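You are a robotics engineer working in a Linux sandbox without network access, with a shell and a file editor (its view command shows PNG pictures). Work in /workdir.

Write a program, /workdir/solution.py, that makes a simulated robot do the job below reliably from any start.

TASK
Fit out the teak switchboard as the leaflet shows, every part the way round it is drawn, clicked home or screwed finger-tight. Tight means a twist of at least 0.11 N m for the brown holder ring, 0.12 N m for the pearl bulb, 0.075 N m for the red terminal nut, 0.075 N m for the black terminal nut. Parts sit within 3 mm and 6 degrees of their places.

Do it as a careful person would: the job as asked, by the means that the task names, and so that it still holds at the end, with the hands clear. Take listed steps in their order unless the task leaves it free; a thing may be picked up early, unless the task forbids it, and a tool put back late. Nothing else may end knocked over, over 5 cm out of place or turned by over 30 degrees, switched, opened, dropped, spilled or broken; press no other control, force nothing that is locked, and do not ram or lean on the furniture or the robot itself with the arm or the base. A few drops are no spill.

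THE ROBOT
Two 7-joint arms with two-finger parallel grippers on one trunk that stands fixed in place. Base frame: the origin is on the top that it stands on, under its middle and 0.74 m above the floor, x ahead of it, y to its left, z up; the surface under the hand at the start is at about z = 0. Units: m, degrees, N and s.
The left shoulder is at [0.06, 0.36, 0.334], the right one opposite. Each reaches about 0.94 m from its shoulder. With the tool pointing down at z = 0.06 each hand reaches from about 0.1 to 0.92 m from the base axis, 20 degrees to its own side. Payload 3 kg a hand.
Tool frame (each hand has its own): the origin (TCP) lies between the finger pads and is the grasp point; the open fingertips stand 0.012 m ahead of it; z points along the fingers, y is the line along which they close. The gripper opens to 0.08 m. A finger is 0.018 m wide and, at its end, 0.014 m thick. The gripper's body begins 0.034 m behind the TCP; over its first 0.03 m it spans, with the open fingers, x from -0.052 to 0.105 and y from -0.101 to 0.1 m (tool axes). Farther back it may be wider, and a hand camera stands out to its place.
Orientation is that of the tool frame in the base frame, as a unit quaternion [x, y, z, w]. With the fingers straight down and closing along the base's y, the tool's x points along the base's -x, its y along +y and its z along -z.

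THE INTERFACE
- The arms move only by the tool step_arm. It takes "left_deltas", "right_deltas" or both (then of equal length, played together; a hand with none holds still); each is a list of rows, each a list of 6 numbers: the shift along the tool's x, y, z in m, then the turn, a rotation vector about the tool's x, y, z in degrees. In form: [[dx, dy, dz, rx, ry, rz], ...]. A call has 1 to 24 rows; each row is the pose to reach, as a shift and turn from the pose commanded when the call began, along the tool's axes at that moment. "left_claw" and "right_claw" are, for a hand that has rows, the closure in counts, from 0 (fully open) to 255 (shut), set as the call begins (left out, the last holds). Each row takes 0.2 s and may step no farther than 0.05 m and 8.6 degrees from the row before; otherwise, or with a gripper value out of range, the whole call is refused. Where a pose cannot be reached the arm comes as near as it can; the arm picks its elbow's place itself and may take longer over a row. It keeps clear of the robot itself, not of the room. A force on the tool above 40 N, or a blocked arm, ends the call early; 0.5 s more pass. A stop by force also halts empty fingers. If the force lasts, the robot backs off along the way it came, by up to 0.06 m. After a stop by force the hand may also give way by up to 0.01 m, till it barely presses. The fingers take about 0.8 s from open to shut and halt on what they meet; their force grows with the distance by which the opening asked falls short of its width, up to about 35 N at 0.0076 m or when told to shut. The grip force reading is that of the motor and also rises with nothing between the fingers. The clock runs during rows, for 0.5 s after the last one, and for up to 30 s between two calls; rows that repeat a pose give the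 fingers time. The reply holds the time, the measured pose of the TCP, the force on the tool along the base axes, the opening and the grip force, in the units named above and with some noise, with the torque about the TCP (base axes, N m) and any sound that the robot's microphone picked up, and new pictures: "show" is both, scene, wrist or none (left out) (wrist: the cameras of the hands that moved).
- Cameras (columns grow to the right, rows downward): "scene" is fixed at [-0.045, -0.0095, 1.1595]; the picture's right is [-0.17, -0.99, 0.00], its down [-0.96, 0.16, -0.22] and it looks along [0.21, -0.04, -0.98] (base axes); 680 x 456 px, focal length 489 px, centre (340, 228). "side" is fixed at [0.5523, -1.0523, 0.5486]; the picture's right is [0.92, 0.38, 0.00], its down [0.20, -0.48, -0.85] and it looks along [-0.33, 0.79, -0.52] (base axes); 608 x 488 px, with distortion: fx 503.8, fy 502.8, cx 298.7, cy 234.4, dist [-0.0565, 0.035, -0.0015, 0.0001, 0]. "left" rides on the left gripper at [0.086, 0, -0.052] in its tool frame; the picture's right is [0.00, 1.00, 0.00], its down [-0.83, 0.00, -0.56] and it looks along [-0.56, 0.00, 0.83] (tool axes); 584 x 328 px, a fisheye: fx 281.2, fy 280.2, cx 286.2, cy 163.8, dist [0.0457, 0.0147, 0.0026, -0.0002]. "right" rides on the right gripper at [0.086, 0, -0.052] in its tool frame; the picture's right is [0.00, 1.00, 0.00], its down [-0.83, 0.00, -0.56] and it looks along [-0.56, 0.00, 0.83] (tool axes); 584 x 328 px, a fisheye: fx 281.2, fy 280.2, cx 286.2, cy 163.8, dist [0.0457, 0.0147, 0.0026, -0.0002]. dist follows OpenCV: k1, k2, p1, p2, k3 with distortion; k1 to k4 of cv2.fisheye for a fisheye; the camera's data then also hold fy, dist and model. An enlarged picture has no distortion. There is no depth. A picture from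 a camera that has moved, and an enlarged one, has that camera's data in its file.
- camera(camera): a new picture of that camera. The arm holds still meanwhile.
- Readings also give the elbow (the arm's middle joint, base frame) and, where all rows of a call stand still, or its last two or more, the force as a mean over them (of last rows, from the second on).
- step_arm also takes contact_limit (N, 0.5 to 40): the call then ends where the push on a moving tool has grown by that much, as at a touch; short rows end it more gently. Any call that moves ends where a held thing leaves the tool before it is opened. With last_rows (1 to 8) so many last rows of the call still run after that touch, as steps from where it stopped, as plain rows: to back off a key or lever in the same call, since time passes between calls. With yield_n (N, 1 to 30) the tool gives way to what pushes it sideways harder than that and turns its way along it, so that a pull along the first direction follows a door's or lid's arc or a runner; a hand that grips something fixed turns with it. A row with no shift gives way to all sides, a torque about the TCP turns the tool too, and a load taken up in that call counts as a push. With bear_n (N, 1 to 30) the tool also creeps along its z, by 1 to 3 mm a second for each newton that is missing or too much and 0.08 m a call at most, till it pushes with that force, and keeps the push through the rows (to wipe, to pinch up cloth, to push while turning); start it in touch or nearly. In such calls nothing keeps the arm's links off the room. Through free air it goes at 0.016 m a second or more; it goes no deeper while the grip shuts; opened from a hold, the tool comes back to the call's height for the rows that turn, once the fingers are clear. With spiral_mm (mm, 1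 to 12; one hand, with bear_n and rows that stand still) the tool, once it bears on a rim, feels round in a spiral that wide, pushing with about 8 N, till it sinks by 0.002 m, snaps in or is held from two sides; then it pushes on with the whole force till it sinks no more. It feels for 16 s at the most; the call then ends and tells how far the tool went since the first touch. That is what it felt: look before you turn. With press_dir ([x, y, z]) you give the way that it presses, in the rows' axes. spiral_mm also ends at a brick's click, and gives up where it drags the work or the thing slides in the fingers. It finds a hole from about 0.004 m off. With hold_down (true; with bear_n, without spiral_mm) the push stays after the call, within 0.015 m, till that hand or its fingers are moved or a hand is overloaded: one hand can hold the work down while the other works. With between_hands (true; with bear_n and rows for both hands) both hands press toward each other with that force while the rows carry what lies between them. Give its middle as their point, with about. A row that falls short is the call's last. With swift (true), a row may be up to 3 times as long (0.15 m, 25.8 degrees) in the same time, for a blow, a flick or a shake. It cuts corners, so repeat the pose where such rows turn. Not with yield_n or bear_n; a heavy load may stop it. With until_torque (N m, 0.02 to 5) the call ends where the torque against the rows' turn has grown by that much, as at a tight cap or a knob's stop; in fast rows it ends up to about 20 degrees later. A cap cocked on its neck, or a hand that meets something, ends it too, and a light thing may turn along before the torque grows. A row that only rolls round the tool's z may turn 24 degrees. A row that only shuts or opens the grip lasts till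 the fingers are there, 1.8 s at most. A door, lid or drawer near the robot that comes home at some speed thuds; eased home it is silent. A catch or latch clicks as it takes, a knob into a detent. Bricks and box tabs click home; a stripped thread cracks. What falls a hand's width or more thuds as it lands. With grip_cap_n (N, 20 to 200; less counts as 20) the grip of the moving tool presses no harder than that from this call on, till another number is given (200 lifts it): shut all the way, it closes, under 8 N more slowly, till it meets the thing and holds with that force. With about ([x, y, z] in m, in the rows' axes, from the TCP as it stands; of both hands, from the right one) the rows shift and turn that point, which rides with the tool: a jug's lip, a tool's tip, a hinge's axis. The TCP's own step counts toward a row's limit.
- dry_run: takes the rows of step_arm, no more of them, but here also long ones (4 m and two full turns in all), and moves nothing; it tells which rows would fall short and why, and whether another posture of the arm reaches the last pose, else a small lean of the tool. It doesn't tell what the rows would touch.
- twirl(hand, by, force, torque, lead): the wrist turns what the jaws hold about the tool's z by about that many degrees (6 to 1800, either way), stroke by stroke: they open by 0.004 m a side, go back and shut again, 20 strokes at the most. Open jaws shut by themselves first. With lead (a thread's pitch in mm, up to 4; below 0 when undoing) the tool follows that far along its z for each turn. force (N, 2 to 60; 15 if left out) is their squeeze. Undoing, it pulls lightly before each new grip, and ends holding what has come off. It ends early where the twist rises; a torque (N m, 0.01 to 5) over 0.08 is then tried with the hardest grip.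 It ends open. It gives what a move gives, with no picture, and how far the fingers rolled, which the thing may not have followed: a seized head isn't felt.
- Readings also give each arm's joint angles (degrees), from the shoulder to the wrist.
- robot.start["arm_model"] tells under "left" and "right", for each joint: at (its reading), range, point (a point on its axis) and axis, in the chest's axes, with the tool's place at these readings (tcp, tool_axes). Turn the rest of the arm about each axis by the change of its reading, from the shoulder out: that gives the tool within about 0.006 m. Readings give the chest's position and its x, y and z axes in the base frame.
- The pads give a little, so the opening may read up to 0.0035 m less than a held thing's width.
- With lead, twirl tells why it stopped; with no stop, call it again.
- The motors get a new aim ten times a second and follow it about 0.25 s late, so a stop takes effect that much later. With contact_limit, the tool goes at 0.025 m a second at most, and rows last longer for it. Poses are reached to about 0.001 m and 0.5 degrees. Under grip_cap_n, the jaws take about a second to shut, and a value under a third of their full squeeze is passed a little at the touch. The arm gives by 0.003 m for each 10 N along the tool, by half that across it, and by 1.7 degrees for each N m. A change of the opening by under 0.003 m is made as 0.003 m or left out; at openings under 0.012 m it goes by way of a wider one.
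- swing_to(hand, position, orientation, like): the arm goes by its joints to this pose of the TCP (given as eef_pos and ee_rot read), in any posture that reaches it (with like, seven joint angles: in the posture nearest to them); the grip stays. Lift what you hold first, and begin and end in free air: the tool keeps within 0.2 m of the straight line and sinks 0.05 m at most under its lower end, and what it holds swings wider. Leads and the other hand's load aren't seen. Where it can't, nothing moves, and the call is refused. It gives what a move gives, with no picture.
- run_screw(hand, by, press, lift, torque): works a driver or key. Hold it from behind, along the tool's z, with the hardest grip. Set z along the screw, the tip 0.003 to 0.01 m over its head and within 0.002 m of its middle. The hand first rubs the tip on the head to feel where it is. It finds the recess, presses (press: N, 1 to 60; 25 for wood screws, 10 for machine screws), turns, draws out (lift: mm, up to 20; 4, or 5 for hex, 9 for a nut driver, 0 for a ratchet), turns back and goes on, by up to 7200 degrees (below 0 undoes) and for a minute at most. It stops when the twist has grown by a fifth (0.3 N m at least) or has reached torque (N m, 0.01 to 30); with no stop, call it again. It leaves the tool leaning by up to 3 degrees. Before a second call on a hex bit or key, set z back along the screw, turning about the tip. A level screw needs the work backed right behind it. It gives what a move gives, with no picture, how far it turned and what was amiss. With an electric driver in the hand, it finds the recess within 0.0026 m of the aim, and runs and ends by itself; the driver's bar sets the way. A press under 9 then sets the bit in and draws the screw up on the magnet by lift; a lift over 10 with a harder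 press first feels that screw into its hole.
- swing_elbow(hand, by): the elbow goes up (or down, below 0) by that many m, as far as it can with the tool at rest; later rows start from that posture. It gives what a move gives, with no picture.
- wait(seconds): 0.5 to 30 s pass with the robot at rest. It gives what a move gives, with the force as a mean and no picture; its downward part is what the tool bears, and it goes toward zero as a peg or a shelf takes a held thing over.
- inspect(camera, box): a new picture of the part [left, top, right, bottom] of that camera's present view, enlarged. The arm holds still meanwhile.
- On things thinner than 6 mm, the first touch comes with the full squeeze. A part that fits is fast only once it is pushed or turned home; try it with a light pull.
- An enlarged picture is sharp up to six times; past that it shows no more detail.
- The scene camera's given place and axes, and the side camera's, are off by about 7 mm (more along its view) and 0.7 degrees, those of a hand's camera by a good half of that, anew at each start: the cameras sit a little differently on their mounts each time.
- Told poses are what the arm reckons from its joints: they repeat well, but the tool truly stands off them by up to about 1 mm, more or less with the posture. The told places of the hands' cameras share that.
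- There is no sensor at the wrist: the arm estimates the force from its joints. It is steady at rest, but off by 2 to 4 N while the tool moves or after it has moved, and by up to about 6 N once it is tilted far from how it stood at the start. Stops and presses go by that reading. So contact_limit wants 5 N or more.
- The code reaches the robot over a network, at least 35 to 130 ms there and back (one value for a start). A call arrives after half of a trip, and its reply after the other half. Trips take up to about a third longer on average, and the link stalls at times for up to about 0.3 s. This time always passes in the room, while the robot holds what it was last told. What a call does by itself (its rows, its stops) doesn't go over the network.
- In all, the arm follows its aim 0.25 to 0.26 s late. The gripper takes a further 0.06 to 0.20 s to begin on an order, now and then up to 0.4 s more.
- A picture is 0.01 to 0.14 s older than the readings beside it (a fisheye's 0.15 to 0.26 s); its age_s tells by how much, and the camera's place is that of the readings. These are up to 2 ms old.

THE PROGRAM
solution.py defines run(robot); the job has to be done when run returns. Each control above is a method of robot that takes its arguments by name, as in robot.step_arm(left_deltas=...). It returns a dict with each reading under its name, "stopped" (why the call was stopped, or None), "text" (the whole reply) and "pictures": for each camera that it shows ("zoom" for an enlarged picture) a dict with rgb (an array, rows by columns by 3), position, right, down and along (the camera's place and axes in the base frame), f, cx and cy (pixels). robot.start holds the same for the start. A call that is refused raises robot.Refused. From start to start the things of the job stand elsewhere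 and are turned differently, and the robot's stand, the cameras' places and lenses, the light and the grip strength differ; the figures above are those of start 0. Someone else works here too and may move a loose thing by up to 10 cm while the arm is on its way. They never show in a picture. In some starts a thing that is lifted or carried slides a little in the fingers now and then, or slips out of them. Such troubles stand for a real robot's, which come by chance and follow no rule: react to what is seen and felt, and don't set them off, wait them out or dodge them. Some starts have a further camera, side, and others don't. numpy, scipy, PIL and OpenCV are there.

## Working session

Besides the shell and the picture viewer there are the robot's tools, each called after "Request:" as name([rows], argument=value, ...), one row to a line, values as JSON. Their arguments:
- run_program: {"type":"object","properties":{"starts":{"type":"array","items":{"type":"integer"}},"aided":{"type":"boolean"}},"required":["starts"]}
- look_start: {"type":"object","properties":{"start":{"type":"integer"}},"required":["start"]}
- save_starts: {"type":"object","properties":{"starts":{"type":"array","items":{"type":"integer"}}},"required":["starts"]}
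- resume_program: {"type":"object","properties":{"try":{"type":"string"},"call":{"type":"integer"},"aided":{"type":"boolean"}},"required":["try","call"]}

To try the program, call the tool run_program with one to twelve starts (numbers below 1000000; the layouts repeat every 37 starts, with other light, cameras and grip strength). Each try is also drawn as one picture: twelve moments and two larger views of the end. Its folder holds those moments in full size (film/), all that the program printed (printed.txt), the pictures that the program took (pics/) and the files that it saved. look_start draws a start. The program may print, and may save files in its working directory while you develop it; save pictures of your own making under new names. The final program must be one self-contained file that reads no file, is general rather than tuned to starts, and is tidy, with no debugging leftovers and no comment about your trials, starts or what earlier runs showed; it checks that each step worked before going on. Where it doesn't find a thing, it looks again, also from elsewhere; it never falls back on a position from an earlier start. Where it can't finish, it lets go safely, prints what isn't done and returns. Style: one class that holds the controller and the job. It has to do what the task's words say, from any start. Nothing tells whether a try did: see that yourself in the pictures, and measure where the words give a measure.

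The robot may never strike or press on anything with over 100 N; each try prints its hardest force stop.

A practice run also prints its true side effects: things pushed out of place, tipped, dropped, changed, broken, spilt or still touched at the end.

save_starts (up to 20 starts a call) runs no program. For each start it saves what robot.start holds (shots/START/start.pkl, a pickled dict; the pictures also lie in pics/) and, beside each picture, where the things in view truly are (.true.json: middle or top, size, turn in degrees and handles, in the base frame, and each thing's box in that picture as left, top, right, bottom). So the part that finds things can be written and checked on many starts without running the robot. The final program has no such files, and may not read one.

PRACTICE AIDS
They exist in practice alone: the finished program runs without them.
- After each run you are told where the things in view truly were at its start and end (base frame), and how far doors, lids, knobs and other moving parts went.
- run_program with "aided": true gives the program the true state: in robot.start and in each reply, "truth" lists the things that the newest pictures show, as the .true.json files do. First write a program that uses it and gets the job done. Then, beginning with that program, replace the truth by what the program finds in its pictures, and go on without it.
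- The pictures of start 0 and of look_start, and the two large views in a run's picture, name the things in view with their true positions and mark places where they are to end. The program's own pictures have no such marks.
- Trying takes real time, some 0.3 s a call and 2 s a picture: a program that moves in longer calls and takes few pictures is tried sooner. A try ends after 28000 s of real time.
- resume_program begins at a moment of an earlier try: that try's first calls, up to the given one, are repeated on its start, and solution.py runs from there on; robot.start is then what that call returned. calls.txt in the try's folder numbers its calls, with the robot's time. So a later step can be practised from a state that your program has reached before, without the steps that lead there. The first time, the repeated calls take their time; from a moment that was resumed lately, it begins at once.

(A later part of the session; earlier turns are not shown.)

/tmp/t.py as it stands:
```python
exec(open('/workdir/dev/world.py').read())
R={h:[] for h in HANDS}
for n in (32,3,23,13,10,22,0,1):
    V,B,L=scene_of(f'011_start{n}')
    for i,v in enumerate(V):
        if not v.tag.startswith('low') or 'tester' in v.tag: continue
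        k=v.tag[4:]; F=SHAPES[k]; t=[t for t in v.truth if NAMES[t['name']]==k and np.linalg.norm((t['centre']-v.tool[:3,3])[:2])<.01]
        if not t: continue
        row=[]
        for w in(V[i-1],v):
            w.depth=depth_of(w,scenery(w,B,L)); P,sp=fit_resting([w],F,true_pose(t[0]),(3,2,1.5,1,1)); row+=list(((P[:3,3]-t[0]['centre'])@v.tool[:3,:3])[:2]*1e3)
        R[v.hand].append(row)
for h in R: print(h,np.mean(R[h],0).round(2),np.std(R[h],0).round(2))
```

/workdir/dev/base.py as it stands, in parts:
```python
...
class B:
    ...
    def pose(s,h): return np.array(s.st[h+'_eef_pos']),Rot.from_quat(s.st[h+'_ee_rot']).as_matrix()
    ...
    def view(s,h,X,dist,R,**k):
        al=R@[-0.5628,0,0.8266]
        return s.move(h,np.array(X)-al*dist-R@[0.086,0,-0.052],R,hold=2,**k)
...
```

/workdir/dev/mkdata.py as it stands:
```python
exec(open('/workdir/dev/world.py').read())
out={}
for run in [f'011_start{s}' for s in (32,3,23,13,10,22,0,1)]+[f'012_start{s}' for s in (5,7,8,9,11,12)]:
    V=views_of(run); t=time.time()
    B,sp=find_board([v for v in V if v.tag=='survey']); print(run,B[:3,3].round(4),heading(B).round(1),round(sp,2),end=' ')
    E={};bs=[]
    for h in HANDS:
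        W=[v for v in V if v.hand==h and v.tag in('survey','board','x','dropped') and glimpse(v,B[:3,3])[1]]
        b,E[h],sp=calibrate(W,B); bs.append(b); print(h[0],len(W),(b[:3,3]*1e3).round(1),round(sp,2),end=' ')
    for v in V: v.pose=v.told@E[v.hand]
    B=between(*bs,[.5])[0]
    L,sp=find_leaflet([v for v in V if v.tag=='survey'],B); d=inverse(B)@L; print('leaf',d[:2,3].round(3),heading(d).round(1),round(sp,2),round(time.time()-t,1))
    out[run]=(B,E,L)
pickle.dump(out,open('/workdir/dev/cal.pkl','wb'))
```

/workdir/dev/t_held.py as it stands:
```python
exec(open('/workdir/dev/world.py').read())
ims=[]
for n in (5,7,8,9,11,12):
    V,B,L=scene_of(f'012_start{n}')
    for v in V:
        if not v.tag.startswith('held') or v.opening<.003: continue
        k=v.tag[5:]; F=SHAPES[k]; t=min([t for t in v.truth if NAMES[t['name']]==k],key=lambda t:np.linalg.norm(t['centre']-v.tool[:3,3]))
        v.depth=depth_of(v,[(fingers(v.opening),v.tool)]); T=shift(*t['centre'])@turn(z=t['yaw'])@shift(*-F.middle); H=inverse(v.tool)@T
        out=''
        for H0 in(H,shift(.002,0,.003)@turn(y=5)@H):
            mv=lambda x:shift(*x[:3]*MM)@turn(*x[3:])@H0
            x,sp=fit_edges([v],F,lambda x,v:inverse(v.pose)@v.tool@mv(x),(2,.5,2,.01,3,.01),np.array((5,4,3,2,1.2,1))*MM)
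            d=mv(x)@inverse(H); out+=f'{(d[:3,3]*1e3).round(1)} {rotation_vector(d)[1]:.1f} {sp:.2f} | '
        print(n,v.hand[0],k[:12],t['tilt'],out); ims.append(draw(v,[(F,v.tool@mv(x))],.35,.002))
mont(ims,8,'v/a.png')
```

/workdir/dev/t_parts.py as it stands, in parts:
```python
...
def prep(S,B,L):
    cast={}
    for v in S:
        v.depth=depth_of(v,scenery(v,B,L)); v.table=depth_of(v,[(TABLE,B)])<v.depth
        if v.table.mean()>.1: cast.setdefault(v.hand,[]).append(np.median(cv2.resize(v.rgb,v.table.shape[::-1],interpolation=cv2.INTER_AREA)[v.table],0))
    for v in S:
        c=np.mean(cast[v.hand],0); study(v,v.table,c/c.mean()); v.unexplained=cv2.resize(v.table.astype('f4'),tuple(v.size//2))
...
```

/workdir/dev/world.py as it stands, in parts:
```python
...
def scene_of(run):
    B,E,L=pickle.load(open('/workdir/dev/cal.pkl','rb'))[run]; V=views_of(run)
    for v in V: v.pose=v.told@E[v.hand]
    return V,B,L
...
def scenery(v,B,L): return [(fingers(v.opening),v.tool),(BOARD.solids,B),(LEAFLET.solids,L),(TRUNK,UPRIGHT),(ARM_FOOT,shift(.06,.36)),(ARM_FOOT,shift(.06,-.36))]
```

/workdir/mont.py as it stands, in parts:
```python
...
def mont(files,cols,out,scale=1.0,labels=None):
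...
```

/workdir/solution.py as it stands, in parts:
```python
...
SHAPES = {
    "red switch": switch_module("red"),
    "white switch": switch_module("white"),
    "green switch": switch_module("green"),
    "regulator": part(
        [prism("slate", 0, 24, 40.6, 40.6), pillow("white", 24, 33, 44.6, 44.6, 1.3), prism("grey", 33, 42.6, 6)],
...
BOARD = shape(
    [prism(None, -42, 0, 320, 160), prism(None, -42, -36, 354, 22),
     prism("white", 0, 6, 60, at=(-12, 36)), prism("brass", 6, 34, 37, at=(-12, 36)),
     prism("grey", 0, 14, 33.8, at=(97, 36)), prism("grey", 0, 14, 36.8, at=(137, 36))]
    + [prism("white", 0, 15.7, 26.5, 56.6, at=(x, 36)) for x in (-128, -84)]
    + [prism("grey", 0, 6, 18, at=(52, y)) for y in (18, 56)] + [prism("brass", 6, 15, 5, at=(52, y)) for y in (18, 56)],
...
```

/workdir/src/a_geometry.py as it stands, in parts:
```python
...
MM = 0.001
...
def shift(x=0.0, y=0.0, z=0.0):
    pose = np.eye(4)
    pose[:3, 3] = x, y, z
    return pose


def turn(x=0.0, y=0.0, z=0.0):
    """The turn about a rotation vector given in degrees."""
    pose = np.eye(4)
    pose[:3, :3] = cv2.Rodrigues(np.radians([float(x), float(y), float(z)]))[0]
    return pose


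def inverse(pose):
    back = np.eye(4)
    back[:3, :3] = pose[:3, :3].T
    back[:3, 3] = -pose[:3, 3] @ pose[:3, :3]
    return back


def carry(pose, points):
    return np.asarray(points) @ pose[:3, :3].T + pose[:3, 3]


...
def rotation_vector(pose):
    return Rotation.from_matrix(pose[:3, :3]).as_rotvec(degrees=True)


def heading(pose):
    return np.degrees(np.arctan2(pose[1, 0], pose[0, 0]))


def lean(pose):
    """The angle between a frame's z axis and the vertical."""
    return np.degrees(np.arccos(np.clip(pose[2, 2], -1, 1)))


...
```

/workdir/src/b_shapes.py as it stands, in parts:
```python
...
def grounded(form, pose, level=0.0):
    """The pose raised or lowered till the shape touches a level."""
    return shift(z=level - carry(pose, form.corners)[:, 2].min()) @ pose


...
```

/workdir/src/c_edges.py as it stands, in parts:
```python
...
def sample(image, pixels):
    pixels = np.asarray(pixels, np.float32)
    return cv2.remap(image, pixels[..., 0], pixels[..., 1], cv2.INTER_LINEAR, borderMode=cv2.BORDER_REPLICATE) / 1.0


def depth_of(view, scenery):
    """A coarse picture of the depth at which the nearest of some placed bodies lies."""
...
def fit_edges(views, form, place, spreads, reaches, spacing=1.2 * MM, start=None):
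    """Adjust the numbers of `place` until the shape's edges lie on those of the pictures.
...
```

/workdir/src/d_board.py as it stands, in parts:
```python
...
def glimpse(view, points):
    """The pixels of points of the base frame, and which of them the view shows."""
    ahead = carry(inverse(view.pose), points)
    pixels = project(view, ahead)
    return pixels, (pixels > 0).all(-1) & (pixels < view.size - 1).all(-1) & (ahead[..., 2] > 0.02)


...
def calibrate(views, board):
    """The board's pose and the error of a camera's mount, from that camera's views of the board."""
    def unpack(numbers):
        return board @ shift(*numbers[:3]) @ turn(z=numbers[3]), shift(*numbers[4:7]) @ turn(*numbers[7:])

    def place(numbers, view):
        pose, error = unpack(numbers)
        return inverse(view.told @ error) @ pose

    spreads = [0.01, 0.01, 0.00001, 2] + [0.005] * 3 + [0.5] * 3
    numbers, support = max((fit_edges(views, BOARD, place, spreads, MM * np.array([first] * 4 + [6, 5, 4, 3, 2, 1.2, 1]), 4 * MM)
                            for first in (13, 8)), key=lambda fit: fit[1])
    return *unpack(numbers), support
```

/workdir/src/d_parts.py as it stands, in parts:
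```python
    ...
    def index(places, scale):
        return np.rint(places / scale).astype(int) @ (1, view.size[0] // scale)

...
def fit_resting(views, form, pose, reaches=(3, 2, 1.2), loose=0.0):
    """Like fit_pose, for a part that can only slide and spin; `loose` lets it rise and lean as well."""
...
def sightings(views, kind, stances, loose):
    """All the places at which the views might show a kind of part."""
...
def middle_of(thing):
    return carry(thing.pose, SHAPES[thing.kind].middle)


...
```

View /workdir/v/a.png

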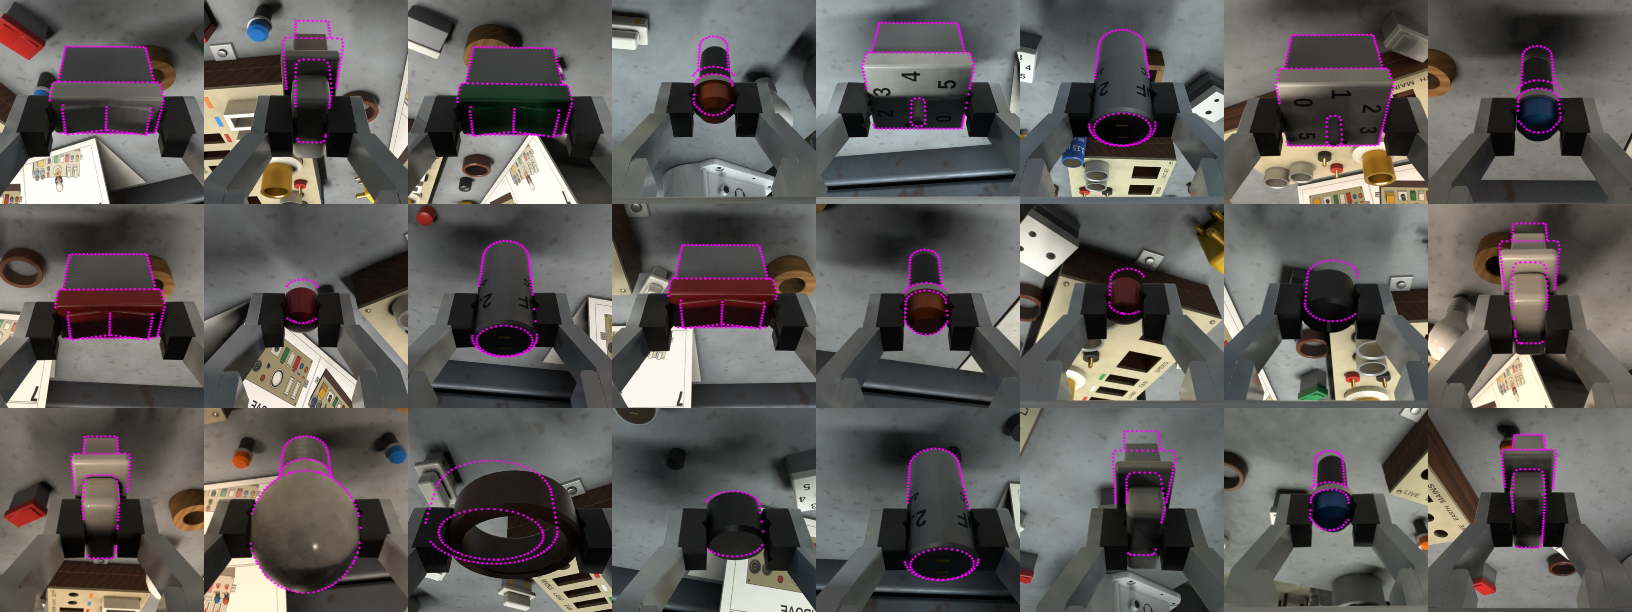

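```bash
cd /workdir && sed -i 's|weighted = slopes.T \* (weights / span \*\* 2)|weighted = slopes.T * (weights / (scale * span) ** 2)|' src/c_edges.py && cat >> src/d_parts.py <<'E'


def fit_held(view, form, tool, held):
    """The pose of a held part in the tool's frame, allowing for its having slid between the pads."""
    def moved(numbers):
        return shift(*numbers[:3] * MM) @ turn(y=numbers[3]) @ held

    def place(numbers, view):
        return inverse(view.pose) @ tool @ moved(numbers)

    numbers, support = fit_edges([view], form, place, (1, 0.5, 0.3, 0.5), MM * np.array([2.5, 2, 1.2, 1]))
    if support < 0.8:
        slid = max((fit_edges([view], form, place, (3, 0.5, 3, 5), MM * np.array([4, 3, 2, 1.2, 1]), start=(0, 0, sunk, swung))
                    for sunk in (-3, 1, 5, 9) for swung in (-10, 0, 10)), key=lambda fit: fit[1])
        if slid[1] > support + 0.15:
            numbers, support = slid
    return moved(numbers), support
E
python dev/mkdata.py | cut -c1-11,45-150; python /tmp/t.py; python - <<'E'
s=open('dev/t_held.py').read()
i=s.index("            mv="); j=s.index("        print(n")
s=s[:i]+"""            H1,sp=fit_held(v,F,v.tool,H0); d=H1@inverse(H); out+=f'{(d[:3,3]*1e3).round(1)} {rotation_vector(d)[1]:.1f} {sp:.2f} | '\n"""+s[j:].replace("mv(x)","H1").replace("print(n,v.hand[0],k[:12],t['tilt'],out)","print(k[:6],out)")
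s=s.replace("shift(.002,0,.003)","shift(-.002,0,-.003)")
open('dev/t_held.py','w').write(s)
E
python dev/t_held.py; python dev/t_close.py | awk '{for(i=1;i<=NF;i++) if($i ~ /^[01]\.[0-9][0-9]$/){printf "%s ",$i; break}}'
```

```text
011_start320.73 l 6 [379.4 -79.6  41.8] 0.81 r 7 [379.7 -80.2  41.8] 0.85 leaf [-0.032  0.182] 1.7 0.88 4.1
011_start3  l 8 [380.8 168.9  41.8] 0.9 r 5 [380.6 169.8  41.8] 0.77 leaf [0.01  0.145] 6.7 0.82 4.3
011_start230.72 l 6 [280.8 -79.8  41.8] 0.9 r 6 [279.2 -80.1  41.8] 0.87 leaf [-0.001  0.193] -0.1 0.68 4.1
011_start130.65 l 5 [ 329.5 -180.2   41.8] 0.9 r 8 [ 329.3 -181.2   41.8] 0.9 leaf [0.11  0.186] -1.0 0.9 4.3
011_start100.69 l 5 [ 330.6 -130.    41.8] 0.9 r 8 [ 329.5 -130.3   41.8] 0.87 leaf [-0.     0.193] -0.0 0.86 4.3
011_start221 l 4 [381.4 169.7  41.8] 0.85 r 5 [379.6 169.7  41.8] 0.77 leaf [-0.015  0.195] -0.0 0.73 3.3
011_start0 .73 l 5 [ 381.3 -129.6   41.8] 0.92 r 8 [ 380.3 -128.6   41.8] 0.89 leaf [-0.064  0.171] -3.8 0.88 4.4
011_start1  l 6 [379.9  19.7  41.8] 0.81 r 6 [380.5  19.3  41.8] 0.82 leaf [0.    0.194] -0.0 0.76 4.0
012_start5 .81 l 15 [379.2 -80.   41.8] 0.69 r 8 [379.5 -80.8  41.8] 0.69 leaf [0.012 0.195] -0.3 0.86 5.5
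012_start7 .87 l 6 [379.6 -31.1  41.8] 0.77 r 7 [379.9 -30.9  41.8] 0.65 leaf [-0.017  0.186] -1.7 0.93 3.9
012_start8 .8 l 4 [379.4 -29.5  41.8] 0.88 r 10 [381.9 -29.8  41.8] 0.49 leaf [0.001 0.193] 0.5 0.61 4.0
012_start9  l 12 [380.   70.6  41.8] 0.71 r 2 [377.7  66.8  41.8] 0.87 leaf [0.035 0.183] -2.3 0.69 4.0
012_start110.55 l 6 [393.2 -23.6  41.8] 0.48 r 8 [379.4 -30.3  41.8] 0.84 leaf [0.005 0.186] -0.8 0.54 3.9
012_start120.68 l 7 [380.6 -29.6  41.8] 0.8 r 6 [380.3 -31.2  41.8] 0.85 leaf [0.07  0.173] 2.6 0.83 3.6
left [0.09 0.17 0.03 0.15] [0.64 0.73 0.84 0.71]
right [0.15 0.32 0.21 0.63] [0.71 0.82 0.69 0.8 ]
white  [ 0.1 -1.1 -0. ] -0.5 0.87 | [ 0.2 -1.1 -0.1] -0.6 0.89 | 
fuse c [-0.9 -1.3  0.1] 0.2 0.85 | [-0.8 -1.4 -0.2] 0.4 0.86 | 
green  [-0.6 -1.1  0.1] 0.2 0.92 | [-0.6 -1.1  0.1] 0.3 0.91 | 
orange [-0.5  0.8 -0.1] -0.4 0.85 | [ 2.8  0.9 -1.7] -3.9 0.86 | 
regula [-0.3 -0.6  0.6] 0.1 0.97 | [-0.4 -0.6  0.6] 0.1 0.97 | 
grey c [1.  0.5 0.2] -0.4 0.91 | [1.  0.6 0.2] -0.5 0.91 | 
regula [-0.2 -1.2  0.2] -0.1 0.94 | [-0.3 -1.2  0.2] -0.1 0.94 | 
blue p [-1.1 -0.7  0.4] -0.1 0.96 | [-2.  -0.7  1.1] -0.8 0.97 | 
red sw [-0.9 -1.   0.7] -0.0 0.91 | [-1.1 -1.   0.8] 0.1 0.89 | 
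red nu [ 0.3 -0.4 -0.4] -0.2 1.00 | [ 1.  -0.4 -1. ] 0.8 1.00 | 
grey c [ 0.6 -0.1  0.4] -1.0 0.92 | [ 0.7 -0.1  0.4] -1.1 0.92 | 
red sw [-0.9  0.2  0.4] 0.7 0.92 | [-1.1  0.2  0.6] 0.9 0.90 | 
orange [ 0.2 -0.1  0.3] -0.2 0.79 | [ 0.1 -0.   0.5] -1.6 0.86 | 
red nu [-0.  -1.1 -0.2] -0.1 1.00 | [ 0.8 -1.2 -1.3] 3.7 1.00 | 
knob [ 0.1 -1.7 -0.1] -0.1 0.95 | [ 0.2 -1.7 -0.2] -0.2 0.97 | 
fuse c [-0.3 -0.9 -0.3] 0.4 0.86 | [-0.5 -0.9 -0.3] 1.5 0.93 | 
fuse c [-0.3 -0.3 -0.1] -0.3 0.81 | [ 0.1 -0.3 -0.5] -0.7 0.86 | 
bulb [-0.5 -0.4  0.7] 0.2 0.76 | [-0.9 -0.4  0.9] 0.6 0.78 | 
holder [-1.   0.5 -0.1] -0.0 0.38 | [-2.6  0.  -3.2] 5.0 0.39 | 
knob [ 1.3  0.9 -0.1] -0.3 1.00 | [ 1.4  0.9 -0. ] -0.8 1.00 | 
grey c [0.6 0.6 0.1] -0.4 0.90 | [0.6 0.6 0. ] -0.5 0.90 | 
fuse c [-0.8  0.6  0.3] 0.5 0.83 | [ 1.   0.5 -1.7] -0.7 0.85 | 
blue p [0.8 1.6 0.5] -0.4 0.85 | [ 0.4  1.5 -2.7] 4.7 0.70 | 
fuse c [ 0.8 -1.4  0.3] 0.7 0.88 | [ 0.6 -1.4  0.5] 1.2 0.87 | 
0.92 1.00 0.96 0.06 0.92 0.91 0.85 0.88 0.94 0.96 0.98 0.90 0.99 0.86 0.98 0.92 0.84 0.93 0.97 1.00 0.97 0.97 0.99 0.96 0.96 0.93 0.84 0.89 0.98 0.91 0.88 0.92 0.92 0.97 0.76 0.27 0.85 0.85 0.91 0.86 0.93 
```

```bash
cd /workdir
python - <<'E'
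s=open('src/d_board.py').read()
i=s.index("    spreads = [0.01"); 
s=s[:i]+'''    spreads = np.array([0.01, 0.01, 2] + [0.005] * 3 + [0.5] * 3)
    fits = []
    for start in (0 * spreads, *np.random.default_rng(0).normal(0, 0.7 * spreads, (10, len(spreads)))):
        fits.append(fit_edges(views, BOARD, place, spreads, MM * np.array([12, 12, 9, 8, 6, 4, 3, 2, 1.2, 1]), 4 * MM, start))
        if fits[-1][1] > 0.75:
            break
    numbers, support = max(fits, key=lambda fit: fit[1])
    return *unpack(numbers), support
'''
s=s.replace("board @ shift(*numbers[:3]) @ turn(z=numbers[3]), shift(*numbers[4:7]) @ turn(*numbers[7:])","board @ shift(*numbers[:2]) @ turn(z=numbers[2]), shift(*numbers[3:6]) @ turn(*numbers[6:])")
open('src/d_board.py','w').write(s)
E
python dev/mkdata.py | cut -c1-11,45-150 | tail -n 4
python - <<'E'
__name__='x'
exec(open('/workdir/dev/t_parts.py').read())
F=SHAPES['tester']; ims=[]
for n,st in((32,[grounded(F,turn(x=12.8))]),(3,[grounded(F,turn(x=45)@turn(z=a)) for a in(0,90,180,270)])):
    V,B,L=scene_of(f'011_start{n}'); S=[v for v in V if v.tag in('survey','board','wide tester')]; prep(S,B,L)
    print([t for v in S for t in v.truth if 'tester' in t['name']][0])
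    f=sorted(sightings(S,'tester',st,10),key=lambda f:-f.merit)
    for r in f[:4]: print(round(r.merit,2),middle_of(r).round(4),lean(r.pose).round(1),r.pose[2,:3].round(2),heading(r.pose).round())
    P=f[0].pose; W=[v for v in V if 'tester' in v.tag] or S
    for v in W: v.depth=depth_of(v,scenery(v,B,L))
    P,sp=fit_resting(W,F,P,(4,3,2,1.2,1),10); print(sp,carry(P,F.middle),lean(P),carry(P,F.corners)[:,2].min())
    X,Y=np.meshgrid(np.arange(-.025,.025,.0002),np.arange(.025,-.025,-.0002))
    for v in [v for v in W if glimpse(v,P[:3,3])[1]][-3:]: ims.append(sample(v.rgb,glimpse(v,carry(P,np.stack([X,Y,0*X+.0444],-1)))[0])[...,::-1].astype('u1'))
mont(ims,6,'v/a.png')
E
```

```text
012_start8 .8 l 4 [379.4 -29.5  41.8] 0.88 r 10 [381.9 -29.8  41.8] 0.49 leaf [0.001 0.193] 0.5 0.61 10.8
012_start9  l 12 [380.   70.6  41.8] 0.71 r 2 [377.7  66.8  41.8] 0.87 leaf [0.035 0.183] -2.3 0.69 11.2
012_start110.55 l 6 [379.8 -28.   41.8] 0.59 r 8 [379.4 -30.3  41.8] 0.84 leaf [0.001 0.193] -0.1 0.76 7.5
012_start120.68 l 7 [380.6 -29.6  41.8] 0.8 r 6 [380.3 -31.2  41.8] 0.85 leaf [0.07  0.173] 2.6 0.83 2.4
{'name': 'yellow plug-in tester', 'centre': [0.44, -0.272, 0.019], 'size': [0.04, 0.04, 0.044], 'yaw': -168.0, 'tilt': 13, 'foot_top_z': [-0.007, 0.045]}
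0.9 [ 0.4393 -0.2676  0.0193] 17.1 [0.07 0.29 0.96] 13.0
0.6726555364896707 [ 0.43914055 -0.26728493  0.01939925] 16.48364081692382 -0.0002877408827498579
{'name': 'yellow plug-in tester', 'centre': [0.313, -0.161, 0.022], 'size': [0.04, 0.04, 0.044], 'yaw': 55.0, 'tilt': 44, 'foot_top_z': [-0.01, 0.053]}
0.9 [ 0.314  -0.1612  0.0218] 45.1 [0.08 0.7  0.71] 54.0
0.9 [ 0.314  -0.1612  0.0218] 45.1 [0.08 0.7  0.71] 54.0
0.82 [ 0.3141 -0.1611  0.0217] 44.9 [-0.09 -0.7   0.71] -126.0
0.7834757834757835 [ 0.31347976 -0.16040501  0.02010267] 42.096281709269824 -0.0015054669242039005
```

View /workdir/v/a.png

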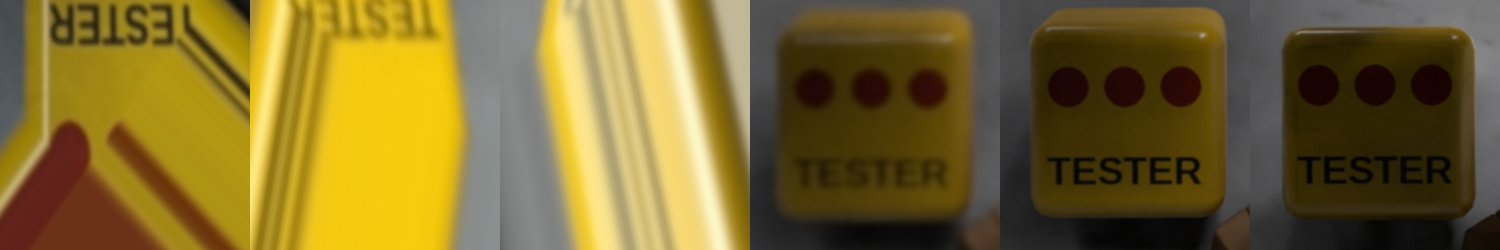

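```bash
cd /workdir; wc -l src/* dev/*.py
```

```text
   164 src/a_geometry.py
   194 src/b_shapes.py
   165 src/c_edges.py
    86 src/d_board.py
   199 src/d_parts.py
    54 src/e_arm.py
    70 src/f_room.py
    66 dev/base.py
   141 dev/collect.py
   204 dev/collect2.py
    60 dev/exp1.py
    81 dev/exp2.py
    26 dev/fake.py
    56 dev/fitboard.py
    80 dev/fitparts.py
    27 dev/layouts.py
    14 dev/mkdata.py
    11 dev/ov.py
     7 dev/t_board.py
    18 dev/t_close.py
    13 dev/t_held.py
    25 dev/t_parts.py
    19 dev/t_probe.py
    15 dev/t_probe2.py
     7 dev/util.py
    20 dev/world.py
  1822 total
```

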